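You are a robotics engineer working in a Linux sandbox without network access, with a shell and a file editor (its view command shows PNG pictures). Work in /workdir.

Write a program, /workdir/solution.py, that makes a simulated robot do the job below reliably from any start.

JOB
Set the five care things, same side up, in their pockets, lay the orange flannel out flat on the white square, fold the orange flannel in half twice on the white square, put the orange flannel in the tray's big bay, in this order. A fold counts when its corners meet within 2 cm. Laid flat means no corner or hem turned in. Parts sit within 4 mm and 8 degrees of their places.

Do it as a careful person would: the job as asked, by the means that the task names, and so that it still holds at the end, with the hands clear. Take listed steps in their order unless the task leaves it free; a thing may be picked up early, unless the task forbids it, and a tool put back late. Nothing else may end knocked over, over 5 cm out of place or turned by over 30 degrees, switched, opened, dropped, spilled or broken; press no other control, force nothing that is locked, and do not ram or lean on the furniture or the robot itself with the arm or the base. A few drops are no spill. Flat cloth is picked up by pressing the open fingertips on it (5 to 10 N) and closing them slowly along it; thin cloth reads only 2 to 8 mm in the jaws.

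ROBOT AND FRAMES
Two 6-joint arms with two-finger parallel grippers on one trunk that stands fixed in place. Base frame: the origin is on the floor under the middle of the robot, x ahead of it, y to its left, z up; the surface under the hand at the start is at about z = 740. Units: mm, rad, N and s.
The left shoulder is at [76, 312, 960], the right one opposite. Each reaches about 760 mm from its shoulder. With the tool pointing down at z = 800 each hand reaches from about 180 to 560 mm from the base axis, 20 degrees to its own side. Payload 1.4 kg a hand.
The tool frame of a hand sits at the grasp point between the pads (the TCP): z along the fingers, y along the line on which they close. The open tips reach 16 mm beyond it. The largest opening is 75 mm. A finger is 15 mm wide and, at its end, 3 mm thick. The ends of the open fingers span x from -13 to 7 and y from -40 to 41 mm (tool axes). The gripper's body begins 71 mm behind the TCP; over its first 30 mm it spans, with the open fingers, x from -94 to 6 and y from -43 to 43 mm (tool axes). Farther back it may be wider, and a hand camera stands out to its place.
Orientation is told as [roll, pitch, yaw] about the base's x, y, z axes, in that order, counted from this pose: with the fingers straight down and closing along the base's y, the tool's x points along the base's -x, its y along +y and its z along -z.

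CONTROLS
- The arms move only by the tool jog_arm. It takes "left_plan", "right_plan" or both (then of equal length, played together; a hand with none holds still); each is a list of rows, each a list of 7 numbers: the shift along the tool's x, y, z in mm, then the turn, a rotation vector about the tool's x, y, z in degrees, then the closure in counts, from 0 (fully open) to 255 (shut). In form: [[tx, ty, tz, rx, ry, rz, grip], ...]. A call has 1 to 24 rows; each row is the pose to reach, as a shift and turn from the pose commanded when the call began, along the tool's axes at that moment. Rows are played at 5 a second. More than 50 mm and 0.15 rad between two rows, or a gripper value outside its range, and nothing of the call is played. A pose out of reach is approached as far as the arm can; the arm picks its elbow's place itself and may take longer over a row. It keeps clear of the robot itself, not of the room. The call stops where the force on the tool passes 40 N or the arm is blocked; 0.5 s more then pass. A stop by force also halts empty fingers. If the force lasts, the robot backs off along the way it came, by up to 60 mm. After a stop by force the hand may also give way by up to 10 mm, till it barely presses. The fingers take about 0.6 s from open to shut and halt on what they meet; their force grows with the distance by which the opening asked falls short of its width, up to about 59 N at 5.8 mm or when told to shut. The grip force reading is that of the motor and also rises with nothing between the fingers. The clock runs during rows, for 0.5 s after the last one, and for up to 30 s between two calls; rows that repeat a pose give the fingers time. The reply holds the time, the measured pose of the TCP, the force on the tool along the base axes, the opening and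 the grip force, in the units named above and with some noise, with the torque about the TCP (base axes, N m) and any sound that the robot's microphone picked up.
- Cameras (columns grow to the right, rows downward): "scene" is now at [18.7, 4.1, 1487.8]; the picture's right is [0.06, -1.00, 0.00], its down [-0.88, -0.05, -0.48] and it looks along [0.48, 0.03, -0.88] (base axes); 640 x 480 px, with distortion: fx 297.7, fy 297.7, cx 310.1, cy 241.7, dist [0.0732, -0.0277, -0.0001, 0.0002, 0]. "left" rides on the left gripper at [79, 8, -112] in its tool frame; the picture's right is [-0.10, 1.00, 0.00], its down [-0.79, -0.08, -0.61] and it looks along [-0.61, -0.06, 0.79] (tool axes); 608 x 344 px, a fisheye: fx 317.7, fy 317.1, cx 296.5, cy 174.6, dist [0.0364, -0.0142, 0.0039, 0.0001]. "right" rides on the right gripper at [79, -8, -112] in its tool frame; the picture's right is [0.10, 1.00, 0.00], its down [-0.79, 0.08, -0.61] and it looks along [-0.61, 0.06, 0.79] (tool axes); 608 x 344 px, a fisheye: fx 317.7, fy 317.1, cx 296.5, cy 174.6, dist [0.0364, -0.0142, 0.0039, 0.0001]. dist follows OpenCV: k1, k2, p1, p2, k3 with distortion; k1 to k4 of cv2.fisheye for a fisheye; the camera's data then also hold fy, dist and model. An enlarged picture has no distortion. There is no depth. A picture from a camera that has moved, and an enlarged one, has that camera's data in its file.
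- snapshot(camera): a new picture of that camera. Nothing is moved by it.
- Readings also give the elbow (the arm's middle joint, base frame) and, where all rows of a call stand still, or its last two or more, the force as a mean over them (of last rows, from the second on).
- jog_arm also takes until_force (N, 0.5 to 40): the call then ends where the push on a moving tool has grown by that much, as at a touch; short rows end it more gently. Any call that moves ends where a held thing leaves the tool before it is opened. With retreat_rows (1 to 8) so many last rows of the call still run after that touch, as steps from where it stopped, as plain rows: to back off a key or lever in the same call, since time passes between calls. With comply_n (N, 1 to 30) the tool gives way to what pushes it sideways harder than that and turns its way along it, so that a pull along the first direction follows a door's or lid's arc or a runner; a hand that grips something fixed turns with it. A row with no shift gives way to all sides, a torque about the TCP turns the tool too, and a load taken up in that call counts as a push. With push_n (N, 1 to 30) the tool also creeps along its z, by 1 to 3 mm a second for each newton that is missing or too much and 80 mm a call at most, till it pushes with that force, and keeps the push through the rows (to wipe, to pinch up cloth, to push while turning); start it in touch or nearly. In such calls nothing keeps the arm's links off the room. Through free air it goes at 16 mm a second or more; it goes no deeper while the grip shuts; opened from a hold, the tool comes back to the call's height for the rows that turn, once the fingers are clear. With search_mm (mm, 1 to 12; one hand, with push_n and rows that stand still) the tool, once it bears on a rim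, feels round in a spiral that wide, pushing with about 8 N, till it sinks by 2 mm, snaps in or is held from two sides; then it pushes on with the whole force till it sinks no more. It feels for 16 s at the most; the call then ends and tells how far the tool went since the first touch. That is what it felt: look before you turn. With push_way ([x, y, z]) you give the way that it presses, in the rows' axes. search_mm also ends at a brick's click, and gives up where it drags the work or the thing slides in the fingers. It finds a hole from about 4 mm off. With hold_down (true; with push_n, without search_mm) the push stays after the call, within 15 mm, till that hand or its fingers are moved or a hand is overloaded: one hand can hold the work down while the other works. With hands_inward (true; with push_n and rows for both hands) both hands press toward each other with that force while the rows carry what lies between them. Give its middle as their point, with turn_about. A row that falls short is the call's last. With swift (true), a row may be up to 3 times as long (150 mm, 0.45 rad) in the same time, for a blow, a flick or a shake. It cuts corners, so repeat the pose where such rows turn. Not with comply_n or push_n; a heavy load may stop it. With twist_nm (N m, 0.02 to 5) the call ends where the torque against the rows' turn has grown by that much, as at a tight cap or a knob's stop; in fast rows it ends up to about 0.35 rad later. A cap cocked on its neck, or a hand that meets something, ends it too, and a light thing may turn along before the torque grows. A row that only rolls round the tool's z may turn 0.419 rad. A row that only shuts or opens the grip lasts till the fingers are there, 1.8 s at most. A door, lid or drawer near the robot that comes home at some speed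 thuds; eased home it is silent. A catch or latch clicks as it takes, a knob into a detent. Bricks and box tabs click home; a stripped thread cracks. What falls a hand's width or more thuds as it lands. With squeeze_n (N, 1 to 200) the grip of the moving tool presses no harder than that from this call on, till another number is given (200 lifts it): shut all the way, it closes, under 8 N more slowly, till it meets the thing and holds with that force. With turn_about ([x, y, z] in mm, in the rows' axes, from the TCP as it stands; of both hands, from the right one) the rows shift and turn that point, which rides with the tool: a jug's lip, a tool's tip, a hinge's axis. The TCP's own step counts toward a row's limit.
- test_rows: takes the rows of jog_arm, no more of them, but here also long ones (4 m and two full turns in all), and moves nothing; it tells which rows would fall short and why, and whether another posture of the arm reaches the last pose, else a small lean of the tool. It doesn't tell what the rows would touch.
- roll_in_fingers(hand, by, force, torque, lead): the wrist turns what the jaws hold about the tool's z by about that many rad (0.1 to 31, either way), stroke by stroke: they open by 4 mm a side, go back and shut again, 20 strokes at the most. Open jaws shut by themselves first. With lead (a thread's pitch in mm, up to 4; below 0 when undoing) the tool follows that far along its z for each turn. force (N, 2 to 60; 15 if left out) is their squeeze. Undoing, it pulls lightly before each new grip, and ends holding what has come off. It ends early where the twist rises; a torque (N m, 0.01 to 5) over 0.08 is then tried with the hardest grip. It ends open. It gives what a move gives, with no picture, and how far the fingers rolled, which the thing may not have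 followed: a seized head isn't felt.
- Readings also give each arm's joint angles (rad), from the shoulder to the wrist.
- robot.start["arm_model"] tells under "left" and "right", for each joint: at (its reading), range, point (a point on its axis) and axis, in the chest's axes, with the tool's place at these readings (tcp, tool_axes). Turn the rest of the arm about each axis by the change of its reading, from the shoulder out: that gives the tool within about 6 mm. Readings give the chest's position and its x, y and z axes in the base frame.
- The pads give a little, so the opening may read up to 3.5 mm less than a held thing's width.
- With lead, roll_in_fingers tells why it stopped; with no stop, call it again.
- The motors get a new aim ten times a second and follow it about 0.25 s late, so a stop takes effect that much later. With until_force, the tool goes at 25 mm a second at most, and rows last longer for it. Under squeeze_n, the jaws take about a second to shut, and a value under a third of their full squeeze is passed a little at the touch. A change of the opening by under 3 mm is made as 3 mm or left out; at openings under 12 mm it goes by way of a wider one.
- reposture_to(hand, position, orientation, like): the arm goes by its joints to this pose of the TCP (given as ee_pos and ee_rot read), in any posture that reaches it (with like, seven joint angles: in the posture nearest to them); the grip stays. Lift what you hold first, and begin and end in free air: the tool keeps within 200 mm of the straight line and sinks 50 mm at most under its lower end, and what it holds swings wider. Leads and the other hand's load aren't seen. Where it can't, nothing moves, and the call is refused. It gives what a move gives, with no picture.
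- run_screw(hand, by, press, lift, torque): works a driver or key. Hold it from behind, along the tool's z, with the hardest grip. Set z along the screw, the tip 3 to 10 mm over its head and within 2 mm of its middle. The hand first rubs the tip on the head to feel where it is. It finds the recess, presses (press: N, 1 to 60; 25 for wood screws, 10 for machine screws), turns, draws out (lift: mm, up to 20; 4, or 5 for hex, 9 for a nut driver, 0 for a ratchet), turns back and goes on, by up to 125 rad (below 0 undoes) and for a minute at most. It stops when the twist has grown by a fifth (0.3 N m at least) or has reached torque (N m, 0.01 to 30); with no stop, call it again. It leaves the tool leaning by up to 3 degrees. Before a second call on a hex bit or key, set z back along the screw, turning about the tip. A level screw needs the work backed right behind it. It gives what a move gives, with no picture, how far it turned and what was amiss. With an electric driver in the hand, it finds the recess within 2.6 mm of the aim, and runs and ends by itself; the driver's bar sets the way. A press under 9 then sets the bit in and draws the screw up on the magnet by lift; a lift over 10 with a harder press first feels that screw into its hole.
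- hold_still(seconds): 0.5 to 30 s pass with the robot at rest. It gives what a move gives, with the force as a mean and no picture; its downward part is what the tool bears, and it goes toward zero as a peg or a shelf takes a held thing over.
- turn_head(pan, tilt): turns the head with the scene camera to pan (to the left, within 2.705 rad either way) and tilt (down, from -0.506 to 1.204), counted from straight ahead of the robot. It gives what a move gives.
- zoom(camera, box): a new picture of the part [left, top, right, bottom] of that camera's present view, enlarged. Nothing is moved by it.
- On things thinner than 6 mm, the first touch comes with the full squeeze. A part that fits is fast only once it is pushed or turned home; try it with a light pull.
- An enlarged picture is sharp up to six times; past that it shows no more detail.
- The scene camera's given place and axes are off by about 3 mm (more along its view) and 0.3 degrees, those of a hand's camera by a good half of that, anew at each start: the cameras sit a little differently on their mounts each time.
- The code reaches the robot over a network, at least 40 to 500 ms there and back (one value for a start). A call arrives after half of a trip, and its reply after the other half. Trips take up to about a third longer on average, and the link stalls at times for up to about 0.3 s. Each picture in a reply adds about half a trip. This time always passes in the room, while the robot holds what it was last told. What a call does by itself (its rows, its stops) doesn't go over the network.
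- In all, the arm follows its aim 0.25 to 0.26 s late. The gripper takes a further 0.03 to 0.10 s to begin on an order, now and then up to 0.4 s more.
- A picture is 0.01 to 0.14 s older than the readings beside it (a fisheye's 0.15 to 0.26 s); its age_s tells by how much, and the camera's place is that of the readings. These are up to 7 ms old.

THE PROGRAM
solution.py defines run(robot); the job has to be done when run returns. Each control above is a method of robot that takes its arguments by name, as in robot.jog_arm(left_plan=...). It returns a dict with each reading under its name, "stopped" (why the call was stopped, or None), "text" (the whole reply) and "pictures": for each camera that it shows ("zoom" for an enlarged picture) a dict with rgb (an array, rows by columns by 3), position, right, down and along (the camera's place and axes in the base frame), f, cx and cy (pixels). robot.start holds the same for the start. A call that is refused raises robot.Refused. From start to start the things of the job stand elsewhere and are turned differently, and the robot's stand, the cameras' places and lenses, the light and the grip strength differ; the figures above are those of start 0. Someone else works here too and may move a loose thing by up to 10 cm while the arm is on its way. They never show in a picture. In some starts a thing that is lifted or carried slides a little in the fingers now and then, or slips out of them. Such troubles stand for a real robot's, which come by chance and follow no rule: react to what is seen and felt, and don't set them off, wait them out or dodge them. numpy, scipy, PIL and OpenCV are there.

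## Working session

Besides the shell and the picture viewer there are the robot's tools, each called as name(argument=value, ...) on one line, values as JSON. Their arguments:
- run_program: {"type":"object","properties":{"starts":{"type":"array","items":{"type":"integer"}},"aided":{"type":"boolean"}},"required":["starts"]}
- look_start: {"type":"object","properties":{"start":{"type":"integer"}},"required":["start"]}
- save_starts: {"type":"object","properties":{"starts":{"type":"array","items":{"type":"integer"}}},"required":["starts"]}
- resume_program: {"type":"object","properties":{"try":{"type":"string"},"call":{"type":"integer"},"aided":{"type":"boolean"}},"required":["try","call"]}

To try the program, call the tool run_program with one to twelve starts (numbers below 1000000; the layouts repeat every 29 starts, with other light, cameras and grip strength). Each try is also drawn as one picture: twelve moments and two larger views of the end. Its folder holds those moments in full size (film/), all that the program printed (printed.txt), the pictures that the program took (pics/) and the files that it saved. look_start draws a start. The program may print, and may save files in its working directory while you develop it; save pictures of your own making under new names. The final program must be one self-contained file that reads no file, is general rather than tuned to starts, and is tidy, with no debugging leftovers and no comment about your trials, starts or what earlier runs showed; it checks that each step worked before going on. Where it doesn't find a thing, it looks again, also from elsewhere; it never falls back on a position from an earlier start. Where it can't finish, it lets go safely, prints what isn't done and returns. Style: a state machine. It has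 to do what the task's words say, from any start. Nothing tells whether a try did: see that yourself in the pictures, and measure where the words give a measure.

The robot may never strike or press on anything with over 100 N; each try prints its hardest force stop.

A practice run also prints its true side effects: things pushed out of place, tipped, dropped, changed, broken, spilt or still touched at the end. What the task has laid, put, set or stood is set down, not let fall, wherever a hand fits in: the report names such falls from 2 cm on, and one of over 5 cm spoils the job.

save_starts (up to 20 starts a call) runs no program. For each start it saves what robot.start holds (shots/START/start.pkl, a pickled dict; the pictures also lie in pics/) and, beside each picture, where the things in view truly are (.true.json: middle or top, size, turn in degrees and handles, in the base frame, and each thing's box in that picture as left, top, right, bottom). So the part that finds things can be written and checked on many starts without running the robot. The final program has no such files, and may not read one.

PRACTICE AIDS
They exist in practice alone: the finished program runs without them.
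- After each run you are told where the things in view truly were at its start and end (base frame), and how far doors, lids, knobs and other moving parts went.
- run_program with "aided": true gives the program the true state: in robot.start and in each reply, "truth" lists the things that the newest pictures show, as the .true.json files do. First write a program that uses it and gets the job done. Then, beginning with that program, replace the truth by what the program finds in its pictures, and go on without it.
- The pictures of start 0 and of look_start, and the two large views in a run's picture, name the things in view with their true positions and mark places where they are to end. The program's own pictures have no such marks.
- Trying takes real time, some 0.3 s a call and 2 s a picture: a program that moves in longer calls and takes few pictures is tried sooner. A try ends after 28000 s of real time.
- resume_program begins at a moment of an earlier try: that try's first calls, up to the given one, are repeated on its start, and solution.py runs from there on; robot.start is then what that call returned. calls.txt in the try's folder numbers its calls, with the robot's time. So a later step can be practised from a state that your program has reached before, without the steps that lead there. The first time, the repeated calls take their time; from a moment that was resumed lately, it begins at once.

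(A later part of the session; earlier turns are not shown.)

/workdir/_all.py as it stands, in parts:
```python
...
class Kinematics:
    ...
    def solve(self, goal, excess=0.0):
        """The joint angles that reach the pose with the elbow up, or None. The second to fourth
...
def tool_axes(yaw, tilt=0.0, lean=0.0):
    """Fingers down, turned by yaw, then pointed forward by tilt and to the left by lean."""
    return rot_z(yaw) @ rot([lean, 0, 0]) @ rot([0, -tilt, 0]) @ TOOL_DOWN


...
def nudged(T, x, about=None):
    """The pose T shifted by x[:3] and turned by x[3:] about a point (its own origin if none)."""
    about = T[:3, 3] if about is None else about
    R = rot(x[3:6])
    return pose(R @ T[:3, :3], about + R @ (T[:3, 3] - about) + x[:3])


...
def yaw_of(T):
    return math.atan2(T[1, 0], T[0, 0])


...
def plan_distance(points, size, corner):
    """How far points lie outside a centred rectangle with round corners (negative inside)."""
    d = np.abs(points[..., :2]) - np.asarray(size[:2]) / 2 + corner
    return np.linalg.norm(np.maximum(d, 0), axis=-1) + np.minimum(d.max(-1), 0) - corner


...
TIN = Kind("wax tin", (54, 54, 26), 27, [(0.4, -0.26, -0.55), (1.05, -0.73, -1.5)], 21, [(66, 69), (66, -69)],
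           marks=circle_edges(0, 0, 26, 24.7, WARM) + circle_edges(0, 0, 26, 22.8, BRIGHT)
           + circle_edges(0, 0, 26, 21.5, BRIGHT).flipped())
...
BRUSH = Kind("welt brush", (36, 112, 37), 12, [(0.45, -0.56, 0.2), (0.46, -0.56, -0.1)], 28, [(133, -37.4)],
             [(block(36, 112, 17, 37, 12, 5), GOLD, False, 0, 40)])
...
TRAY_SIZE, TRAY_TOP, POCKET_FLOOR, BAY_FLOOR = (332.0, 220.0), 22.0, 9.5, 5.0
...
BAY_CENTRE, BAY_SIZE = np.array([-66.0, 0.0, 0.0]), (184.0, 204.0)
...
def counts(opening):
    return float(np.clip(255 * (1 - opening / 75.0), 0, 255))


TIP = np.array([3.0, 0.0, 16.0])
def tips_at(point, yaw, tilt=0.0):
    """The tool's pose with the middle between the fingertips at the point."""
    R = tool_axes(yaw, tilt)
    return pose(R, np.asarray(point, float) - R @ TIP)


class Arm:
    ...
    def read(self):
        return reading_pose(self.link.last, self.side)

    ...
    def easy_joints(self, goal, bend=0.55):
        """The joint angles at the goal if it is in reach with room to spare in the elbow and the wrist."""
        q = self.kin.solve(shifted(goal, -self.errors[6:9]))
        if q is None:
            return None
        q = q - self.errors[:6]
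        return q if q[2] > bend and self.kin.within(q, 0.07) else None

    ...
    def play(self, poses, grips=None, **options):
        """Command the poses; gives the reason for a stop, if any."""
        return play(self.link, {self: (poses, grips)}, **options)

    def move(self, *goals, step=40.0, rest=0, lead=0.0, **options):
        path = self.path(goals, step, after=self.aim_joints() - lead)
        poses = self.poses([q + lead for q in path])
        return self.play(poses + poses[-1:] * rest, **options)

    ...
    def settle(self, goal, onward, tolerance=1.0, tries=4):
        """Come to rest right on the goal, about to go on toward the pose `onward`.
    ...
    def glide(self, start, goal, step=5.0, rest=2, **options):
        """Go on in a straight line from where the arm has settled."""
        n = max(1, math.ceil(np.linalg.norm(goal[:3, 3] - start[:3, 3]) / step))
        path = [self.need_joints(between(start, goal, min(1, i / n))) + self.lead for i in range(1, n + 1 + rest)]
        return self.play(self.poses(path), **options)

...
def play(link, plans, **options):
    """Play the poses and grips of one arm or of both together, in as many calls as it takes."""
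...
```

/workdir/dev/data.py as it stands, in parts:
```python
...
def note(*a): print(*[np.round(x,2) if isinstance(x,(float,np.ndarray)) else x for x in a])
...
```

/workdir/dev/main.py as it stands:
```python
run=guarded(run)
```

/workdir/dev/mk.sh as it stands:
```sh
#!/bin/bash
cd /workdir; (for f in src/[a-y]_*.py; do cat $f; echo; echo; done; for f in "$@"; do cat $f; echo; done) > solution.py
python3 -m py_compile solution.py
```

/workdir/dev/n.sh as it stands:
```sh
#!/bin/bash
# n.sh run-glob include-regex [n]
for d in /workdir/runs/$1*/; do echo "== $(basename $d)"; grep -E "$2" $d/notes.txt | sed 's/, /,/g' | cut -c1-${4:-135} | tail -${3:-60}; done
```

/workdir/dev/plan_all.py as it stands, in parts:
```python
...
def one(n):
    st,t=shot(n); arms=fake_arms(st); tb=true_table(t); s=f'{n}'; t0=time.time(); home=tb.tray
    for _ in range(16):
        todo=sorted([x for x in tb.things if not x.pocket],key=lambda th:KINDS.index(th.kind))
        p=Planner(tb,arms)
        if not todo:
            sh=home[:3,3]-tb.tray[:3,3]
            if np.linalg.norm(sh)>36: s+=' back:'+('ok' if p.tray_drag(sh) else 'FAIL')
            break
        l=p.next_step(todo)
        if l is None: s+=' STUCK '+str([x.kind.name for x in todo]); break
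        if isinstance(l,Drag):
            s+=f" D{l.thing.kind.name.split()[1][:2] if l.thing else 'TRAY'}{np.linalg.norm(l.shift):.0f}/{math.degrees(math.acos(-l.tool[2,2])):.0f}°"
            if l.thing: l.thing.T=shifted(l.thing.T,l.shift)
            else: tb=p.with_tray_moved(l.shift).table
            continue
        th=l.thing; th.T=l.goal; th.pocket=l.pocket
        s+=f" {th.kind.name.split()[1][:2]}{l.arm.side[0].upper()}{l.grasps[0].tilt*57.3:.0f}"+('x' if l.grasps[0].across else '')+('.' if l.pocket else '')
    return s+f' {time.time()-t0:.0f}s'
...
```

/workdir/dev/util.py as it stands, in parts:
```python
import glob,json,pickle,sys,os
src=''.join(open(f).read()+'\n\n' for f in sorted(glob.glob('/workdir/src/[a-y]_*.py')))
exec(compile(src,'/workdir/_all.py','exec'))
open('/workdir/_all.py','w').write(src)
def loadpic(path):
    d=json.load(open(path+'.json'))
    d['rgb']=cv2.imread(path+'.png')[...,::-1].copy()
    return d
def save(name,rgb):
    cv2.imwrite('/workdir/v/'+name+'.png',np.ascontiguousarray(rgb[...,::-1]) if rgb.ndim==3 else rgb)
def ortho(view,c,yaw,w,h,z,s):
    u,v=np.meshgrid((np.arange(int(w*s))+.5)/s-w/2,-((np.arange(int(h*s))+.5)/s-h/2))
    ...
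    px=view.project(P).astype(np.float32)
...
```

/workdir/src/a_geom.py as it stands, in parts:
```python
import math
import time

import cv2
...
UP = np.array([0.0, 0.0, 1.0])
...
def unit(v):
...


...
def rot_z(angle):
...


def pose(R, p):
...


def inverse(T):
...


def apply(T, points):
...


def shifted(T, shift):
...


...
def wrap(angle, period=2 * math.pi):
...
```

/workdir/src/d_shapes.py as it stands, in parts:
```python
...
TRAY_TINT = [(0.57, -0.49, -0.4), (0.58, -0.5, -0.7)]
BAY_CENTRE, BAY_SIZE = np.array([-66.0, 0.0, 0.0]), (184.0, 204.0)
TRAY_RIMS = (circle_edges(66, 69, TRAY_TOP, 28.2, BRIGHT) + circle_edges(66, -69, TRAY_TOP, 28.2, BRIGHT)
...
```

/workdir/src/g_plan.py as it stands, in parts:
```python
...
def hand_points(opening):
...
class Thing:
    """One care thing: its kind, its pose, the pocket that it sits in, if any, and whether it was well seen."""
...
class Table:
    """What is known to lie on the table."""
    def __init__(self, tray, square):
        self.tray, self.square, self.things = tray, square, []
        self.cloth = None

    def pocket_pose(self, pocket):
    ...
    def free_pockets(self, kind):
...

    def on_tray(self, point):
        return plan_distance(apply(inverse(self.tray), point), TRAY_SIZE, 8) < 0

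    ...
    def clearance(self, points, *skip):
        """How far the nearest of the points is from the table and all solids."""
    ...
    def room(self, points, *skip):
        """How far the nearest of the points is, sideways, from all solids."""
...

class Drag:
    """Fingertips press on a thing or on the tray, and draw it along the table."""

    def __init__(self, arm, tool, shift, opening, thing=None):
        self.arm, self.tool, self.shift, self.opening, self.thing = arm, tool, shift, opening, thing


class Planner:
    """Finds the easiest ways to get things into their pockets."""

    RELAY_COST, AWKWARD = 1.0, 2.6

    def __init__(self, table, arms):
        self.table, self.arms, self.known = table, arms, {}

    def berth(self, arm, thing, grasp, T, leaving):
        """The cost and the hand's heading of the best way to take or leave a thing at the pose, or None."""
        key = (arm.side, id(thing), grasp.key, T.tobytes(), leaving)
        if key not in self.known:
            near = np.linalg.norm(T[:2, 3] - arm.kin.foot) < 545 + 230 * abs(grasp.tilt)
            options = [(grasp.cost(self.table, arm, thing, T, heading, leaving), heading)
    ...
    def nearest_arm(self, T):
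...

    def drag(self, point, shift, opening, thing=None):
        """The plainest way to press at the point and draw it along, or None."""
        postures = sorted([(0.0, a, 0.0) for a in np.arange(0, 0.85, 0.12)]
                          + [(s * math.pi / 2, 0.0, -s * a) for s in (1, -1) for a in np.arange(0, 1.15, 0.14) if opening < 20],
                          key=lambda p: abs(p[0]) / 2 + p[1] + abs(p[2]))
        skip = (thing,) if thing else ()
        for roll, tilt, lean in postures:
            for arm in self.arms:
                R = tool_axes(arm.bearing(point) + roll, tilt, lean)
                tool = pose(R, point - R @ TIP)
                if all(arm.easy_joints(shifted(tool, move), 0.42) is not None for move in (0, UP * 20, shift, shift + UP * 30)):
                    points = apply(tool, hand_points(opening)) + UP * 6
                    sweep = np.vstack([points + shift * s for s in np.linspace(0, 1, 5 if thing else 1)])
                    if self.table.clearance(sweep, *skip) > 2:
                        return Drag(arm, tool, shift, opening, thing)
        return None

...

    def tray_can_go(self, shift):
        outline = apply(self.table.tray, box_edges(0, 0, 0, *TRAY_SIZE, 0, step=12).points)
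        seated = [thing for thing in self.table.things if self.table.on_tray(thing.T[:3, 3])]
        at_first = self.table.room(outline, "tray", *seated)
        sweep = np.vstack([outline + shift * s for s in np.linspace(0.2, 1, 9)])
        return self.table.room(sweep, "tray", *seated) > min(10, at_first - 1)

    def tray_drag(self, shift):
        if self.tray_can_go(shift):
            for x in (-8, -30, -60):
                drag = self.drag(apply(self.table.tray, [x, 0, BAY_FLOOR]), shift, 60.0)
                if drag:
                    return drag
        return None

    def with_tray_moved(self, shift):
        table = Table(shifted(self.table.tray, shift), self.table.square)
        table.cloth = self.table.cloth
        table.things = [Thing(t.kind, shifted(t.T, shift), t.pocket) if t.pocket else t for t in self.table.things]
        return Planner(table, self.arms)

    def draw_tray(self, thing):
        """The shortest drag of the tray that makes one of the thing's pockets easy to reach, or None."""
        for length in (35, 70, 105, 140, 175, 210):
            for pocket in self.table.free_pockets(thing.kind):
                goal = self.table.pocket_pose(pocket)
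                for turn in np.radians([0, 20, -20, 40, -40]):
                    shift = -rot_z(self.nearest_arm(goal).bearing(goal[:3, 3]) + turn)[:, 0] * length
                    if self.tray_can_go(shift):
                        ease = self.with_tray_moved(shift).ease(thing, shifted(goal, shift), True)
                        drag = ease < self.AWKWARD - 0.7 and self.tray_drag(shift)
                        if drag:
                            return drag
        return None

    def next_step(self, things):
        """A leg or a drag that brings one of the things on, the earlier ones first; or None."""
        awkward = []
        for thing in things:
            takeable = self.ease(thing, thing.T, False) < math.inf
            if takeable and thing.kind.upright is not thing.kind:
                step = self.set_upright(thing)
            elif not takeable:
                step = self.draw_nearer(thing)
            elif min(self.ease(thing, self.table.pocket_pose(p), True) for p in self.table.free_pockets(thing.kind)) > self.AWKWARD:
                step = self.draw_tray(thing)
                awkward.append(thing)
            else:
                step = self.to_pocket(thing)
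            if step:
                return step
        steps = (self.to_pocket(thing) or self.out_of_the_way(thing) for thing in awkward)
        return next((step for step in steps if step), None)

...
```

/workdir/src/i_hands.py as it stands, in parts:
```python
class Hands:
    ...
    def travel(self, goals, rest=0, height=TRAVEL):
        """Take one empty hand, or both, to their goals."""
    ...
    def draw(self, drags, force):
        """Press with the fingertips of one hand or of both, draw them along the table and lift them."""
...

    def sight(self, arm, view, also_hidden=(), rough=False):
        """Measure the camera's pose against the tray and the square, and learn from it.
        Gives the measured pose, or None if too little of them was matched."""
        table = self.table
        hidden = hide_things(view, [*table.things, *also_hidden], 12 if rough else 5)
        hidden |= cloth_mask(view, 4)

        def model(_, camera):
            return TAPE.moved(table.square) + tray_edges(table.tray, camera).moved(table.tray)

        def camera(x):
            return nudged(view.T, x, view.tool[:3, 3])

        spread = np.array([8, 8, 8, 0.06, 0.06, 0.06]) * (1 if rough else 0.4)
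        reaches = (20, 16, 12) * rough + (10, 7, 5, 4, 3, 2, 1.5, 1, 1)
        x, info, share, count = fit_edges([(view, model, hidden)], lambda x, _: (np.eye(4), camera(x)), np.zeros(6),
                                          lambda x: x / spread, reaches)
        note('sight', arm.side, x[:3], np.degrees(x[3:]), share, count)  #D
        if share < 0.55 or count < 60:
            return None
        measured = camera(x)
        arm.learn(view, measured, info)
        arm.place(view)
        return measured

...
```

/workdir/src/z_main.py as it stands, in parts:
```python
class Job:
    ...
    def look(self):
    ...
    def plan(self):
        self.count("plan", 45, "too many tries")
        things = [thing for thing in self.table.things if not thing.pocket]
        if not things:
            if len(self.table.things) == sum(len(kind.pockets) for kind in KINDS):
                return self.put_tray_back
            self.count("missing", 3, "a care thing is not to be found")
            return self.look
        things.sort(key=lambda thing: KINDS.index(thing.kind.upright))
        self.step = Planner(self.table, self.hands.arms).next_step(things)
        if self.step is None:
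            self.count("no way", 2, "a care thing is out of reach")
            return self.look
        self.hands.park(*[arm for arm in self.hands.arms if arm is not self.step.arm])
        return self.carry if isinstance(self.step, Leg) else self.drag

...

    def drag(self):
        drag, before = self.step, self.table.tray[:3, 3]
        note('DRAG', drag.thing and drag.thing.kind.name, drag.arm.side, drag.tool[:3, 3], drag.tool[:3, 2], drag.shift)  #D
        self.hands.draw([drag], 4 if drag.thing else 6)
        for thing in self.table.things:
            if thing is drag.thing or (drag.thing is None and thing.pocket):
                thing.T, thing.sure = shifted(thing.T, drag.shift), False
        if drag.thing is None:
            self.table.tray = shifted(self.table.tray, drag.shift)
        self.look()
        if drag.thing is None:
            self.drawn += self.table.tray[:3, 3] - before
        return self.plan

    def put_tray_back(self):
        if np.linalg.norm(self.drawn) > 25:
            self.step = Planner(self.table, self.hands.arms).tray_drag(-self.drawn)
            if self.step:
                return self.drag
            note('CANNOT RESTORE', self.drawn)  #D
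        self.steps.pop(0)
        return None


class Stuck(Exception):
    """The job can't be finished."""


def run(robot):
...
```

```bash
cd /workdir && python3 - <<'EOF'
p='/workdir/src/g_plan.py'; s=open(p).read()
a=s.index('class Drag:'); b=s.index('class Planner:')
s=s[:a]+'''class Drag:
    """Fingertips move a thing or the tray along the table: from behind it, or pressed on its top."""

    def __init__(self, arm, tool, shift, opening):
        self.arm, self.tool, self.shift, self.opening = arm, tool, shift, opening
        self.thing, self.outcome, self.on_top = None, None, False


def pushed(T, size, contact, shift):
    """The poses that a block goes through while a fingertip that sticks to a point of it makes the shift."""
    poses, steps = [], math.ceil(np.linalg.norm(shift) / 15)
    for _ in range(steps):
        lever = np.cross(UP, T[:3, :3] @ contact) / math.sqrt(size[:2] @ size[:2] / 15)
        slide = np.linalg.solve(np.eye(3) + np.outer(lever, lever), shift / steps)
        T = nudged(T, [*slide, 0, 0, lever @ slide / math.sqrt(size[:2] @ size[:2] / 15)])
        poses.append(T)
    return poses


'''+s[b:]
a=s.index('    def drag(self, point'); b=s.index('    def tray_can_go')
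s=s[:a]+'''    def sweeps(self, arm, tool, shift, opening, *skip):
        """Whether the arm can take its fingertips along the shift without the hand meeting anything else."""
        if any(arm.easy_joints(shifted(tool, move), 0.42) is None for move in (0, UP * 30, shift, shift + UP * 30)):
            return False
        points = apply(tool, hand_points(opening))
        return self.table.clearance(np.vstack([points + shift * s for s in np.linspace(0, 1, 6)]), *skip) > 2

    def drag_thing(self, thing, contact, shift):
        """The plainest way to move a thing by the contact point: from behind, or from above if that is its top."""
        postures = [(0.0, tilt, 0.0) for tilt in np.arange(0, 0.85, 0.12)]
        postures += [(side * math.pi / 2, 0.0, -side * lean) for side in (1, -1) for lean in np.arange(0, 1.15, 0.14)]
        arm, on_top = self.nearest_arm(thing.T), contact[2] == thing.kind.height
        for roll, tilt, lean in sorted(postures, key=lambda p: abs(p[0]) / 2 + p[1] + abs(p[2])):
            R, opening = tool_axes(arm.bearing(thing.T[:3, 3]) + roll, tilt, lean), 4.0 if roll or on_top else 18.0
            for gap in (0,) if on_top else (12, 20, 28, 36):
                tool, way = pose(R, apply(thing.T, contact) - unit(shift) * gap - R @ TIP), shift + unit(shift) * gap
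                if on_top or self.table.clearance(apply(tool, hand_points(opening))) > 7:
                    if self.sweeps(arm, tool, way, opening, thing):
                        drag = Drag(arm, tool, way, opening)
                        drag.thing, drag.on_top = thing, on_top
                        return drag
                    break
        return None

    def draw_nearer(self, thing):
        """A drag that brings a thing to where it is easier to take, or turns it so; or None."""
        kind, arm, options = thing.kind, self.nearest_arm(thing.T), []
        for turn in np.radians([0, 25, -25, 50, -50, 75, -75]):
            way = -rot_z(arm.bearing(thing.T[:3, 3]) + turn)[:, 0]
            contacts = [(np.array([0, 0, kind.height]), 0.0 if kind is TIN else 3.0)]
            for along in (0, 40, -40) if kind is BRUSH else (0,):
                line = [0, along, 10] - np.arange(70.0)[:, None] * (way @ thing.T[:3, :3])
                contacts.append((line[(plan_distance(line, kind.size, kind.corner) > 0).argmax()], 0.2 + 0.3 * abs(turn)))
            for contact, cost in contacts:
                for i, T in enumerate(pushed(thing.T, kind.size, contact, way * (60 if contact[2] == 10 and kind is BRUSH else 135))):
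                    if self.table.room(apply(T, kind.hull), thing) < min(12, 4 * i + 3):
                        break
                    if i % 3 == 2:
                        ease = min(self.ease(thing, T, False), 9) + np.linalg.norm(T[:2, 3] - arm.kin.foot) / 500
                        options.append((cost + ease + i / 8, len(options), contact, way * 15 * (i + 1), T))
        for _, _, contact, shift, outcome in sorted(options)[:30]:
            drag = self.drag_thing(thing, contact, shift)
            if drag:
                drag.outcome = outcome
                return drag
        return None

'''+s[b:]
a=s.index('    def tray_drag'); b=s.index('    def with_tray_moved')
s=s[:a]+'''    def tray_drag(self, length):
        """A drag that pushes the tray along its own x by a wall, with the fingers spread; or None."""
        tray, sense = self.table.tray, np.sign(length)
        shift, way = tray[:3, 0] * length, tray[:3, 0] * sense
        if not self.tray_can_go(shift):
            return None
        walls = [-sense * TRAY_SIZE[0] / 2] + [BAY_CENTRE[0] + sense * BAY_SIZE[0] / 2] * self.table.bay_empty
        for tilt in np.arange(0, 0.75, 0.12):
            for arm, wall, gap in itertools.product(self.arms, walls, (14, 22, 30)):
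                point = apply(tray, [wall - sense * gap, 0, 13])
                bearing = arm.bearing(point)
                tool = tips_at(point, bearing + wrap(yaw_of(tray) - bearing, math.pi), tilt)
                if self.table.clearance(apply(tool, hand_points(70.0))) > 6 and self.sweeps(
                        arm, tool, shift + way * gap, 70.0, "tray", *[thing for thing in self.table.things if thing.pocket]):
                    touching = apply(inverse(tray) @ tool, hand_points(70.0))
                    spare = (sense * (wall - touching[touching[:, 2] < TRAY_TOP + 2, 0])).min()
                    drag = Drag(arm, tool, shift + way * spare, 70.0)
                    drag.outcome = shifted(tray, shift)
                    return drag
        return None

'''+s[b:]
a=s.index('    def draw_tray'); b=s.index('    def next_step')
s=s[:a]+'''    def draw_tray(self, thing):
        """The shortest drag of the tray that makes one of the thing's pockets easy to reach, or None."""
        for length in (-35, 35, -70, 70, -105, 105, -140, 140, -175, 175, -210, 210):
            shift = self.table.tray[:3, 0] * length
            for pocket in self.table.free_pockets(thing.kind) if self.tray_can_go(shift) else ():
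                ease = self.with_tray_moved(shift).ease(thing, shifted(self.table.pocket_pose(pocket), shift), True)
                drag = ease < self.AWKWARD - 0.7 and self.tray_drag(length)
                if drag:
                    return drag
        return None

'''+s[b:]
s=s.replace("        self.cloth = None\n","        self.cloth, self.bay_empty = None, True\n")
open(p,'w').write(s)
p='/workdir/src/a_geom.py'; s=open(p).read()
s=s.replace("import math\nimport time\n","import itertools\nimport math\n")
open(p,'w').write(s)
p='/workdir/src/i_hands.py'; s=open(p).read()
s=s.replace('''    def sight(self, arm''','''    def shove(self, drag):
        """Lower the fingertips behind something, push it along the table and take them away."""
        arm, above = drag.arm, shifted(drag.tool, UP * 30)
        arm.grip = counts(drag.opening)
        self.travel({arm: above})
        arm.settle(above, drag.tool, 3.0, 2)
        arm.glide(above, drag.tool, until_force=8)
        note('behind', arm.tool[:3, 3] - drag.tool[:3, 3], self.link.last['stopped'])  #D
        if arm.tool[2, 3] - drag.tool[2, 3] < 7:
            arm.move(shifted(drag.tool, drag.shift), step=8, rest=3, lead=arm.offset, until_force=18)
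        note('shoved', arm.tool[:3, 3] - drag.tool[:3, 3] - drag.shift, self.link.last['stopped'], arm.force)  #D
        back = -unit(drag.shift) * 9
        arm.play([shifted(arm.aim, back + UP * h) for h in (0, 0, 12, 30)])

    def sight(self, arm''')
open(p,'w').write(s)
p='/workdir/src/z_main.py'; s=open(p).read()
a=s.index('    def drag(self):'); b=s.index('class Stuck')
s=s[:a]+'''    def drag(self):
        drag, table = self.step, self.table
        note('DRAG', drag.thing and drag.thing.kind.name, drag.on_top, drag.arm.side, drag.tool[:3, 3], drag.tool[:3, 2], drag.shift, drag.outcome[:2, 3])  #D
        if drag.on_top:
            self.hands.draw([drag], 4)
        else:
            self.hands.shove(drag)
        if drag.thing:
            drag.thing.T, drag.thing.sure = drag.outcome, False
            return self.look
        before = table.tray
        table.move_tray(drag.outcome)
        self.look()
        self.drawn += table.tray[:3, 3] - before[:3, 3]
        return self.plan

    def put_tray_back(self):
        length = -self.drawn @ self.table.tray[:3, 0]
        if abs(length) > 25:
            self.step = Planner(self.table, self.hands.arms).tray_drag(length)
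            if self.step:
                return self.drag
            note('CANNOT RESTORE', self.drawn)  #D
        self.steps.pop(0)
        return None


'''+s[b:]
open(p,'w').write(s)
p='/workdir/src/g_plan.py'; s=open(p).read()
s=s.replace('''    def on_tray(self, point):''','''    def move_tray(self, tray):
        for thing in self.things:
            thing.T = tray @ inverse(self.tray) @ thing.T if thing.pocket else thing.T
        self.tray = tray

    def on_tray(self, point):''')
s=s.replace('''        table = Table(shifted(self.table.tray, shift), self.table.square)
        table.cloth = self.table.cloth
        table.things = [Thing(t.kind, shifted(t.T, shift), t.pocket) if t.pocket else t for t in self.table.things]
''','''        table = copy.copy(self.table)
        table.things = [copy.copy(thing) if thing.pocket else thing for thing in table.things]
        table.move_tray(shifted(table.tray, shift))
''')
open(p,'w').write(s)
p='/workdir/src/a_geom.py'; s=open(p).read()
s=s.replace("import itertools\n","import copy\nimport itertools\n")
open(p,'w').write(s)
p='/workdir/dev/plan_all.py'; s=open(p).read()
s=s.replace("p.tray_drag(sh)","p.tray_drag(sh@tb.tray[:3,0])").replace("if l.thing: l.thing.T=shifted(l.thing.T,l.shift)\n            else: tb=p.with_tray_moved(l.shift).table","if l.thing: l.thing.T=l.outcome; s+='top'*l.on_top\n            else: tb.move_tray(l.outcome)")
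open(p,'w').write(s)
EOF
OMP_NUM_THREADS=1 python3 dev/plan_all.py '[6,13,16,25,10,15,21,24,26]' | cut -c1-330
```

```text
multiprocessing.pool.RemoteTraceback: 
"""
Traceback (most recent call last):
  File "/workdir/dev/plan_all.py", line 4, in one
    st,t=shot(n); arms=fake_arms(st); tb=true_table(t); s=f'{n}'; t0=time.time(); home=tb.tray
                                                                     ^^^^
NameError: name 'time' is not defined. Did you forget to import 'time'?
"""

The above exception was the direct cause of the following exception:

Traceback (most recent call last):
  File "/workdir/dev/plan_all.py", line 22, in <module>
    with Pool(2) as P: print('\n'.join(P.map(one,eval(sys.argv[1]),1)))
                                       ~~~~~^^^^^^^^^^^^^^^^^^^^^^^^^
NameError: name 'time' is not defined
```

```bash
cd /workdir && sed -i 's/^import glob,json,pickle,sys,os/import glob,json,pickle,sys,os,time/' dev/util.py && OMP_NUM_THREADS=1 python3 dev/plan_all.py '[6,13,16,25,10,15,21,24,26]' 2>&1| cut -c1-330 | tail -12
```

```text
The above exception was the direct cause of the following exception:

Traceback (most recent call last):
  File "/workdir/dev/plan_all.py", line 22, in <module>
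    with Pool(2) as P: print('\n'.join(P.map(one,eval(sys.argv[1]),1)))
                                       ~~~~~^^^^^^^^^^^^^^^^^^^^^^^^^
TypeError: can't multiply sequence by non-int of type 'numpy.bool'
```

```bash
cd /workdir && sed -i "s/'top'\*l.on_top/'top'*bool(l.on_top)/" dev/plan_all.py && OMP_NUM_THREADS=1 python3 dev/plan_all.py '[6,13,16,25,10,15,21,24,26]' 2>&1| cut -c1-330 | tail -12
```

```text
6 erR0x. tiL0. tiR36 tiR0. Dbr73/21° brL7. jaL26. 2s
13 Der135/48°top erR21. tiL40 tiR0. tiR0. brL26. jaL0 jaR0. 4s
16 erR7x. tiL40 tiR0. Dti135/56°top tiR40 tiR0. brL26 brR0. jaL0 jaR0. 4s
25 erR21x. tiL0 tiR0. tiR7. Dbr81/24° brL31 brR-7. jaL7 jaR7. 3s
10 erR21 erR26x. tiL21 tiR7. tiR14. DTRAY46/0° brL0 brR0. jaL36 jaR7. 3s
15 tiL36 tiR40. DTRAY46/0° tiR36. jaL0 jaR36. erR0 DTRAY80/0° erR36x. STUCK ['welt brush'] 4s
21 DTRAY80/0° erR36x. tiL36 tiR21. tiR21. DTRAY114/41° brL0 brR0. jaL14 jaR0. back:ok 3s
24 tiL7 tiR14. tiR36. jaL0 jaR26. STUCK ['crepe eraser', 'welt brush'] 3s
26 erR36x. tiL0 tiR14. tiR21. DTRAY85/34° brL36 brR-7. jaL0 jaR7. back:ok 3s
```

```bash
cd /workdir && python3 - <<'EOF'
p='/workdir/src/g_plan.py'; s=open(p).read()
s=s.replace('''        arm, on_top = self.nearest_arm(thing.T), contact[2] == thing.kind.height
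''','''        arm, on_top = self.nearest_arm(thing.T), contact[2] > thing.kind.height - 5
''')
s=s.replace('''            contacts = [(np.array([0, 0, kind.height]), 0.0 if kind is TIN else 3.0)]
            for along in (0, 40, -40) if kind is BRUSH else (0,):
                line = [0, along, 10] - np.arange(70.0)[:, None] * (way @ thing.T[:3, :3])
                contacts.append((line[(plan_distance(line, kind.size, kind.corner) > 0).argmax()], 0.2 + 0.3 * abs(turn)))
            for contact, cost in contacts:
                for i, T in enumerate(pushed(thing.T, kind.size, contact, way * (60 if contact[2] == 10 and kind is BRUSH else 135))):
''','''            contacts, back = [(np.array([0, 0, kind.height]), 0.0)] * (kind is TIN), -way @ thing.T[:3, :3]
            for along in (0, 40, -40) if kind is BRUSH else (0,):
                line = [0, along, 10] + np.arange(70.0)[:, None] * back
                side = line[(plan_distance(line, kind.size, kind.corner) > 0).argmax()]
                contacts += [(side, 0.2 + 0.3 * abs(turn)), (side + back * 12 + UP * (kind.height - 14), 2 + abs(turn))]
            for contact, cost in contacts:
                for i, T in enumerate(pushed(thing.T, kind.size, contact, way * (45 if kind is BRUSH else 135))):
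''')
s=s.replace("sorted(options)[:30]","sorted(options)")
s=s.replace('''    """The plainest way to move a thing by the contact point: from behind, or from above if that is its top."""''','''    """The plainest way to move a thing by the contact point: from behind, or pressing on its top or far edge."""''')
a=s.index('    def tray_drag'); b=s.index('    def with_tray_moved')
s=s[:a]+'''    def tray_drag(self, push):
        """A drag that pushes the tray by one of its walls with the fingers spread; push: along one of its axes."""
        tray, way = self.table.tray, unit(push)
        if not self.tray_can_go(tray[:3, :3] @ push):
            return None
        outside = TRAY_BALANCE * abs(way[1]) - way * [*TRAY_SIZE, 0] / 2
        inside = BAY_CENTRE + [50 * abs(way[1]), 0, 0] + way * [*BAY_SIZE, 0] / 2
        seated = [thing for thing in self.table.things if thing.pocket]
        for tilt in (0, 0.12, -0.12, 0.24, -0.24, 0.36, -0.36, 0.48, 0.6, 0.72):
            for arm, wall, gap in itertools.product(self.arms, [outside] + [inside] * self.table.bay_empty, (14, 22, 30)):
                point = apply(tray, wall - way * gap + UP * 13)
                bearing = arm.bearing(point)
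                tool = tips_at(point, bearing + wrap(yaw_of(tray) + math.pi / 2 * abs(way[1]) - bearing, math.pi), tilt)
                points = apply(inverse(tray) @ tool, hand_points(70.0))
                spare = ((wall - points[points[:, 2] < TRAY_TOP + 2]) @ way).min()
                shift = tray[:3, :3] @ (push + way * spare)
                if self.table.clearance(apply(tray, points)) > 6 and self.sweeps(arm, tool, shift, 70.0, "tray", *seated):
                    drag = Drag(arm, tool, shift, 70.0)
                    drag.outcome = tray @ pose(np.eye(3), push)
                    return drag
        return None

'''+s[b:]
a=s.index('    def draw_tray'); b=s.index('    def next_step')
s=s[:a]+'''    def draw_tray(self, thing):
        """The shortest drag of the tray that makes one of the thing's pockets easy to reach, or None."""
        for length, way in itertools.product(range(35, 211, 35), ([-1, 0, 0], [1, 0, 0], [0, -1, 0], [0, 1, 0])):
            shift = self.table.tray[:3, :3] @ way * length
            for pocket in self.table.free_pockets(thing.kind) if shift[0] < 0 and self.tray_can_go(shift) else ():
                ease = self.with_tray_moved(shift).ease(thing, shifted(self.table.pocket_pose(pocket), shift), True)
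                drag = ease < self.AWKWARD - 0.7 and self.tray_drag(np.array(way) * length)
                if drag:
                    return drag
        return None

    def tray_back(self, shift):
        """A drag that takes the tray on by the larger part of the shift, or by the other part; or None."""
        parts = sorted(np.diag(shift @ self.table.tray[:3, :3]), key=np.linalg.norm, reverse=True)
        drags = (self.tray_drag(part) for part in parts if np.linalg.norm(part) > 14)
        return next((drag for drag in drags if drag), None)

'''+s[b:]
open(p,'w').write(s)
p='/workdir/src/d_shapes.py'; s=open(p).read()
s=s.replace("BAY_CENTRE, BAY_SIZE =","TRAY_BALANCE = np.array([40.0, 0.0, 0.0])\nBAY_CENTRE, BAY_SIZE =")
open(p,'w').write(s)
p='/workdir/src/z_main.py'; s=open(p).read()
s=s.replace('''        length = -self.drawn @ self.table.tray[:3, 0]
        if abs(length) > 25:
            self.step = Planner(self.table, self.hands.arms).tray_drag(length)
''','''        if np.linalg.norm(self.drawn) > 25:
            self.step = Planner(self.table, self.hands.arms).tray_back(-self.drawn)
''')
open(p,'w').write(s)
p='/workdir/dev/plan_all.py'; s=open(p).read()
s=s.replace("p.tray_drag(sh@tb.tray[:3,0])","p.tray_back(sh)")
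open(p,'w').write(s)
EOF
OMP_NUM_THREADS=1 python3 dev/plan_all.py '[6,13,16,25,10,15,21,24,26]' 2>&1| cut -c1-330 | tail -12
```

```text
6 erR0x. tiL0. tiR36 tiR0. Dbr73/21° brL7. jaL26. 2s
13 Der135/56°top erR21. tiL40 tiR0. tiR0. brL26. jaL0 jaR0. 3s
16 erR7x. tiL40 tiR0. Dti135/56°top tiR40 tiR0. brL26 brR0. jaL0 jaR0. 4s
25 erR21x. tiL0 tiR0. tiR7. Dbr81/24° brL31 brR-7. jaL7 jaR7. 3s
10 erR21 erR26x. tiL21 tiR7. tiR14. DTRAY46/0° brL0 brR0. jaL36 jaR7. 3s
15 tiL36 tiR40. DTRAY46/0° tiR36. jaL0 jaR36. erR0 DTRAY80/0° erR36x. DTRAY116/7° brL14 brR0. back:ok 4s
21 DTRAY80/0° erR36x. tiL36 tiR21. tiR21. DTRAY116/7° brL0 brR0. jaL14 jaR0. back:ok 3s
24 DTRAY114/41° erR31x. tiL7 tiR0. tiR26. brL48 brR0. jaL0 jaR14. back:ok 3s
26 erR36x. tiL0 tiR14. tiR21. DTRAY81/0° brL36 brR-7. jaL0 jaR7. back:ok 3s
```

```bash
cd /workdir && sed -i 's/self.count("plan", 45/self.count("plan", 26/' src/z_main.py && dev/mk.sh dev/log0.py src/z_main.py dev/main.py
```

```text
(no output)
```

run_program(starts=[15,13,24,6], aided=true)

```text
start 15: the program ran to its end; ended at 721 s after 351 calls; force stops 0; side effects: none; picture: runs/043_start15/film.png
truly, at the start (base frame, mm): wooden care tray middle [622.0, -261.0, 751.0], turned 1.0 degrees; small wax tin middle [664.0, 293.0, 753.0], turned 147.0 degrees; crepe eraser middle [370.0, -285.0, 754.0], turned 175.0 degrees; small wax tin middle [589.0, -452.0, 753.0], turned -141.0 degrees; cream jar middle [394.0, 445.0, 764.0], turned 52.0 degrees; welt brush middle [529.0, 436.0, 758.0], turned -124.0 degrees; orange flannel middle [541.0, 135.0, 749.0], its own corners [[448.0, 49.0, 741.0], [583.0, -20.0, 743.0], [638.0, 222.0, 741.0], [496.0, 286.0, 741.0]], 57% lying open; white square top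 [397.0, 130.0, 740.0], turned -90.0 degrees; tray's big bay top [556.0, -262.0, 745.0], turned 1.0 degrees
truly, at the end (base frame, mm): wooden care tray middle [598.0, -263.0, 751.0], turned 0.0 degrees; small wax tin middle [667.0, -331.0, 762.0], turned 55.0 degrees; crepe eraser middle [370.0, -285.0, 754.0], turned 175.0 degrees; small wax tin middle [657.0, -473.0, 753.0], turned -136.0 degrees; cream jar middle [394.0, 445.0, 764.0], turned 52.0 degrees; welt brush middle [529.0, 436.0, 758.0], turned -124.0 degrees; orange flannel middle [540.0, 134.0, 749.0], its own corners [[448.0, 49.0, 741.0], [583.0, -20.0, 743.0], [638.0, 223.0, 741.0], [497.0, 284.0, 741.0]], 57% lying open; white square top [397.0, 130.0, 740.0], turned -90.0 degrees; tray's big bay top [532.0, -263.0, 745.0], turned 0.0 degrees
Not done: set the care things in their pockets; lay the flannel out flat; fold the flannel once; fold the flannel again; put the flannel in the bay (too many tries).

start 13: the program ran to its end; ended at 259 s after 144 calls; force stops 0; side effects: none; picture: runs/043_start13/film.png
truly, at the start (base frame, mm): wooden care tray middle [493.0, -165.0, 751.0], turned -156.0 degrees; small wax tin middle [672.0, 387.0, 753.0], turned 102.0 degrees; crepe eraser middle [744.0, -374.0, 754.0], turned 64.0 degrees; small wax tin middle [438.0, -421.0, 753.0], turned -173.0 degrees; cream jar middle [372.0, 411.0, 764.0], turned 15.0 degrees; welt brush middle [428.0, 522.0, 758.0], turned -73.0 degrees; orange flannel middle [541.0, 185.0, 749.0], its own corners [[448.0, 99.0, 741.0], [583.0, 30.0, 743.0], [638.0, 272.0, 741.0], [496.0, 336.0, 741.0]], 57% lying open; white square top [397.0, 180.0, 740.0], turned -90.0 degrees;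 tray's big bay top [554.0, -138.0, 745.0], turned -156.0 degrees
truly, at the end (base frame, mm): wooden care tray middle [493.0, -165.0, 751.0], turned -156.0 degrees; small wax tin middle [672.0, 387.0, 753.0], turned 102.0 degrees; crepe eraser middle [616.0, -359.0, 754.0], turned 64.0 degrees; small wax tin middle [438.0, -421.0, 753.0], turned -173.0 degrees; cream jar middle [372.0, 411.0, 764.0], turned 15.0 degrees; welt brush middle [428.0, 522.0, 758.0], turned -73.0 degrees; orange flannel middle [541.0, 185.0, 749.0], its own corners [[448.0, 99.0, 741.0], [583.0, 30.0, 743.0], [638.0, 272.0, 741.0], [496.0, 336.0, 741.0]], 57% lying open; white square top [397.0, 180.0, 740.0], turned -90.0 degrees; tray's big bay top [554.0, -138.0, 745.0], turned -156.0 degrees
EXC

start 24: the program ran to its end; ended at 548 s after 268 calls; force stops 0; side effects: none; picture: runs/043_start24/film.png
truly, at the start (base frame, mm): wooden care tray middle [540.0, -171.0, 751.0], turned -33.0 degrees; small wax tin middle [487.0, 498.0, 753.0], turned -98.0 degrees; crepe eraser middle [360.0, -453.0, 754.0], turned 97.0 degrees; small wax tin middle [604.0, -457.0, 753.0], turned 81.0 degrees; cream jar middle [365.0, 398.0, 764.0], turned -35.0 degrees; welt brush middle [722.0, 287.0, 758.0], turned -65.0 degrees; orange flannel middle [477.0, 169.0, 749.0], its own corners [[377.0, 91.0, 741.0], [507.0, 11.0, 743.0], [580.0, 248.0, 741.0], [442.0, 323.0, 741.0]], 57% lying open; white square top [347.0, 180.0, 740.0], turned -90.0 degrees; tray's big bay top [484.0, -135.0, 745.0], turned -33.0 degrees
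truly, at the end (base frame, mm): wooden care tray middle [532.0, -189.0, 751.0], turned -32.0 degrees; small wax tin middle [550.0, -283.0, 762.0], turned 125.0 degrees; crepe eraser middle [681.0, -202.0, 763.0], turned 147.0 degrees; small wax tin middle [624.0, -167.0, 762.0], turned 105.0 degrees; cream jar middle [586.0, -225.0, 773.0], turned -162.0 degrees; welt brush middle [625.0, -291.0, 767.0], turned 147.0 degrees; orange flannel middle [476.0, 169.0, 749.0], its own corners [[377.0, 91.0, 741.0], [507.0, 11.0, 743.0], [580.0, 248.0, 741.0], [442.0, 323.0, 741.0]], 57% lying open; white square top [347.0, 180.0, 740.0], turned -90.0 degrees; tray's big bay top [476.0, -153.0, 745.0], turned -32.0 degrees

start 6: the program ran to its end; ended at 324 s after 154 calls; force stops 0; side effects: none; picture: runs/043_start6/film.png
truly, at the start (base frame, mm): wooden care tray middle [347.0, -151.0, 751.0], turned 83.0 degrees; small wax tin middle [298.0, 447.0, 753.0], turned -70.0 degrees; crepe eraser middle [304.0, -412.0, 754.0], turned 3.0 degrees; small wax tin middle [663.0, -275.0, 753.0], turned 16.0 degrees; cream jar middle [620.0, 274.0, 764.0], turned -89.0 degrees; welt brush middle [548.0, 495.0, 758.0], turned -154.0 degrees; orange flannel middle [491.0, 185.0, 749.0], its own corners [[398.0, 99.0, 741.0], [533.0, 30.0, 743.0], [588.0, 272.0, 741.0], [446.0, 336.0, 741.0]], 57% lying open; white square top [347.0, 180.0, 740.0], turned -90.0 degrees; tray's big bay top [339.0, -217.0, 745.0], turned 83.0 degrees
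truly, at the end (base frame, mm): wooden care tray middle [347.0, -151.0, 751.0], turned 83.0 degrees; small wax tin middle [285.0, -77.0, 762.0], turned -161.0 degrees; crepe eraser middle [293.0, -12.0, 763.0], turned 83.0 degrees; small wax tin middle [423.0, -94.0, 762.0], turned 43.0 degrees; cream jar middle [353.0, -85.0, 773.0], turned -138.0 degrees; welt brush middle [399.0, -24.0, 767.0], turned -97.0 degrees; orange flannel middle [491.0, 185.0, 749.0], its own corners [[398.0, 99.0, 741.0], [533.0, 30.0, 743.0], [588.0, 272.0, 741.0], [446.0, 336.0, 741.0]], 57% lying open; white square top [347.0, 180.0, 740.0], turned -90.0 degrees; tray's big bay top [339.0, -217.0, 745.0], turned 83.0 degrees
```

```bash
cd /workdir && dev/n.sh 043 "LEG|TROUBLE|DRAG|drawn|shoved|CANNOT|Trace|Error" 24 125
```

```text
== 043_start13
[37] DRAG crepe eraser True right [770.52,-380.7,772.91] [0.83,-0.09,-0.56] [-134.2,14.67,-0.0] [611.09,-360.26]
[41] drawn None (array([13.06979966,-1.63261472,-2.24049793]),array([ 3.85,-0.06, 4.15]))
[47] LEG crepe eraser right 0.46 0 (133,69.4) [616.24,-358.93] [399.85,-280.38] 1.31
[50] LEG crepe eraser right 0.36 0 (133,69.4) [596.42,-363.46] [399.85,-280.38] 1.03
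[57] TROUBLE the crepe eraser has moved
[64] LEG crepe eraser right 0.46 0 (133,69.4) [616.24,-358.94] [399.85,-280.37] 1.31
[72] TROUBLE the fingers did not get round the crepe eraser
[79] LEG crepe eraser right 0.46 0 (133,69.4) [616.26,-358.94] [399.86,-280.38] 1.31
[87] TROUBLE the fingers did not get round the crepe eraser
[93] LEG crepe eraser right 0.46 0 (133,69.4) [616.24,-358.93] [399.85,-280.38] 1.31
[101] TROUBLE the fingers did not get round the crepe eraser
[107] LEG crepe eraser right 0.46 0 (133,69.4) [616.25,-358.95] [399.86,-280.38] 1.31
[116] TROUBLE the fingers did not get round the crepe eraser
[122] LEG crepe eraser right 0.46 0 (133,69.4) [616.24,-358.95] [399.88,-280.38] 1.31
[131] TROUBLE the fingers did not get round the crepe eraser
[142] LEG crepe eraser right 0.46 0 (133,69.4) [616.24,-358.93] [399.86,-280.38] 1.31
[142] TROUBLE the right hand does not reach [ 360. -343.  871.]
[144] Traceback (most recent call last):
== 043_start15
[213] LEG wax tin right 0.7 0 (66,69) [636.44,-461.31] [665.01,-188.4] 2.23
[219] TROUBLE the wax tin has moved
[225] LEG wax tin right 0.7 0 (66,69) [636.44,-461.32] [665.01,-188.41] 2.23
[232] TROUBLE the wax tin is not in the jaws
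[239] LEG wax tin right 0.7 0 (66,69) [659.28,-469.13] [665.01,-188.4] 2.33
[244] TROUBLE the wax tin has moved
[250] LEG wax tin right 0.7 0 (66,69) [659.28,-469.13] [665.01,-188.41] 2.33
[255] TROUBLE the wax tin has moved
[261] LEG wax tin right 0.7 0 (66,69) [659.28,-469.13] [665.01,-188.41] 2.33
[266] TROUBLE the wax tin has moved
[272] LEG wax tin right 0.7 0 (66,69) [659.28,-469.13] [665.01,-188.4] 2.33
[277] TROUBLE the wax tin has moved
[283] LEG wax tin right 0.7 0 (66,69) [659.28,-469.13] [665.01,-188.41] 2.33
[288] TROUBLE the wax tin has moved
[294] LEG wax tin right 0.7 0 (66,69) [659.28,-469.13] [665.01,-188.41] 2.33
[299] TROUBLE the wax tin has moved
[305] LEG wax tin right 0.7 0 (66,69) [659.28,-469.13] [665.01,-188.4] 2.33
[311] TROUBLE the wax tin has moved
[317] LEG wax tin right 0.7 0 (66,69) [659.28,-469.13] [665.01,-188.4] 2.33
[322] TROUBLE the wax tin has moved
[328] LEG wax tin right 0.7 0 (66,69) [659.28,-469.13] [665.01,-188.4] 2.33
[334] TROUBLE the wax tin has moved
[340] LEG wax tin right 0.7 0 (66,69) [659.28,-469.13] [665.01,-188.4] 2.33
[345] TROUBLE the wax tin has moved
== 043_start24
[37] DRAG None False right [645.3,-86.41,767.01] [0.36,0.55,-0.75] [-62.15,-95.35,0.0] [486.91,-256.17]
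[42] shoved [5.94,6.54,6.36] None [4.24,2.92,-0.55]
[47] LEG crepe eraser right 0.62 1 (133,69.4) [364.62,-450.87] [647.87,-255.5] 2.26
[62] TROUBLE the right hand does not reach [ 647. -256.  808.]
[76] LEG crepe eraser right 0.62 1 (133,69.4) [367.64,-447.58] [647.84,-255.56] 2.27
[103] LEG wax tin left 0.12 0 None [491.33,501.22] [280.0,60.0] 1.17
[121] LEG wax tin right 0.12 0 (66,-69) [280.0,60.0] [517.32,-336.83] 0.14
[145] LEG wax tin right 0.46 0 (66,69) [609.64,-455.51] [590.32,-221.31] 1.1
[171] LEG welt brush left 0.84 0 None [726.18,290.51] [400.0,0.0] 4.94
[189] LEG welt brush right -0.24 0 (133,-37.4) [400.0,0.0] [590.16,-347.1] 1.17
[222] LEG cream jar left 0.0 0 None [368.45,400.17] [280.0,60.0] 1.23
[239] LEG cream jar right 0.24 0 (66,0) [280.0,60.0] [553.35,-279.54] 0.23
[259] DRAG None False right [462.42,-374.66,769.0] [0.0,0.0,-1.0] [52.83,83.64,0.0] [544.44,-169.89]
[263] shoved [-5.42,-11.7,6.23] None [-4.82,-3.6,1.05]
== 043_start6
[37] LEG crepe eraser right 0.0 1 (133,69.4) [302.29,-416.86] [293.06,-14.85] 0.29
[58] LEG wax tin left 0.0 0 (66,69) [298.76,442.89] [285.16,-81.4] 0.06
[79] LEG wax tin right 0.54 0 (66,-69) [661.89,-280.98] [422.11,-98.38] 1.5
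[98] DRAG welt brush False left [590.0,505.5,766.03] [0.33,0.13,-0.94] [-68.06,-26.4,-0.0] [506.86,473.25]
[103] shoved [-0.67,-0.55,-0.63] None [2.85,1.07,-0.97]
[108] LEG welt brush left 0.12 0 (133,-37.4) [492.22,467.28] [398.99,-28.0] 0.49
[129] LEG cream jar left 0.46 0 (66,0) [618.27,267.9] [353.57,-89.87] 0.86
```

```bash
cd /workdir && dev/n.sh 043_start13 "^\[(4[7-9]|5[0-7]|6[4-9]|7[0-2])\] (spot|at grasp|look|sight)" 14 140; dev/n.sh 043_start13 "sight" 12 140; tail -8 runs/043_start13/notes.txt | cut -c1-150; dev/n.sh 043_start15 "LEG|TROUBLE|DRAG|shoved" 400 125 | head -12;  dev/n.sh 043_start15 "^\[(2[34][0-9])\] (spot|at grasp|look|closed)" 14 140
```

```text
== 043_start13
[47] look crepe eraser [34.0,50.0,28.0] [616.24,-358.93,740.0] 63.57 1.0
[50] spot crepe eraser [-19.8,-4.5,-0.5] 0.76
[53] spot crepe eraser [6.2,-1.9,-2.6] 0.94
[57] spot crepe eraser [6.3,2.1,-2.2] 0.98
[64] look crepe eraser [34.0,50.0,28.0] [616.24,-358.94,740.0] 63.63 1.0
[67] spot crepe eraser [-10.5,-6.6,-1.9] 0.94
[71] spot crepe eraser [4.4,1.4,-3.1] 1.0
[72] at grasp [154.93,-210.65,-231.45] None
== 043_start13
[13] sight left [2.79,8.26,-1.03] [0.77,4.16,0.76] 0.88 452
[15] sight left [-1.76,-2.44,0.01] [-0.48,-0.76,0.29] 0.99 132
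[17] sight left [3.37,0.42,-2.47] [0.69,0.48,0.26] 0.78 420
[19] sight left [1.68,2.9,-3.37] [-1.17,-0.13,-0.11] 0.72 651
[21] sight left [0.84,1.81,0.25] [0.21,0.04,-0.01] 0.86 506
[23] sight left [1.23,-2.48,2.6] [1.58,0.05,-0.34] 0.89 338
[26] sight right [-4.2,4.17,3.16] [0.19,-2.51,-2.2] 0.89 671
[28] sight right [0.83,-2.05,-1.1] [-0.26,0.21,-0.2] 0.82 500
[30] sight right [2.54,-1.64,-0.6] [0.08,0.18,0.07] 0.85 496
[32] sight right [-3.03,-1.22,2.21] [-0.16,-0.13,0.44] 0.73 709
[34] sight right [0.04,-1.28,-4.51] [-0.58,0.03,-0.09] 0.92 564
[36] sight right [1.74,-1.4,-1.51] [-0.95,0.1,0.21] 0.98 397
                ~~~~~~~~~~~^^^^^^^^^^^^^^^^^^^
  File "solution.py", line 1456, in way_to
    a, b = arm.need_joints(first), arm.need_joints(last)
           ~~~~~~~~~~~~~~~^^^^^^^
  File "solution.py", line 694, in need_joints
    raise Trouble(f"the {self.side} hand does not reach {np.round(goal[:3, 3])}")
<run_path>.Trouble: the right hand does not reach [ 362. -342.  876.]

== 043_start15
[37] DRAG None False right [482.84,-257.63,769.0] [0.0,0.0,-1.0] [-45.5,-0.52,0.0] [588.83,-256.41]
[41] shoved [7.73,-0.54,-2.09] None [3.84,0.15,-1.41]
[45] LEG wax tin left 0.7 0 None [665.86,297.59] [340.0,30.0] 3.83
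[50] TROUBLE the wax tin has moved
[56] LEG wax tin left 0.7 0 None [665.85,297.58] [340.0,30.0] 3.83
[61] TROUBLE the wax tin has moved
[67] LEG wax tin left 0.62 0 None [665.86,297.58] [340.0,60.0] 3.77
[84] LEG wax tin right 0.62 0 (66,-69) [340.0,60.0] [665.92,-326.41] 2.06
[106] LEG wax tin right 0.7 0 (66,69) [590.64,-447.82] [665.01,-188.41] 2.23
[113] TROUBLE the wax tin has moved
[119] LEG wax tin right 0.7 0 (66,69) [590.64,-447.82] [665.01,-188.41] 2.23
== 043_start15
[230] spot wax tin [-1.9,0.9,0.1] 0.6
[231] at grasp [0.15,-0.86,0.5] None
[232] closed 0.0 43.0 [16.52,0.0,23.73]
[239] look wax tin [54.0,54.0,26.0] [659.28,-469.13,740.0] 0.01 1.0
[242] spot wax tin [0.7,-1.6,0.2] 0.75
[244] spot wax tin [-10.5,2.2,3.3] 0.56
```

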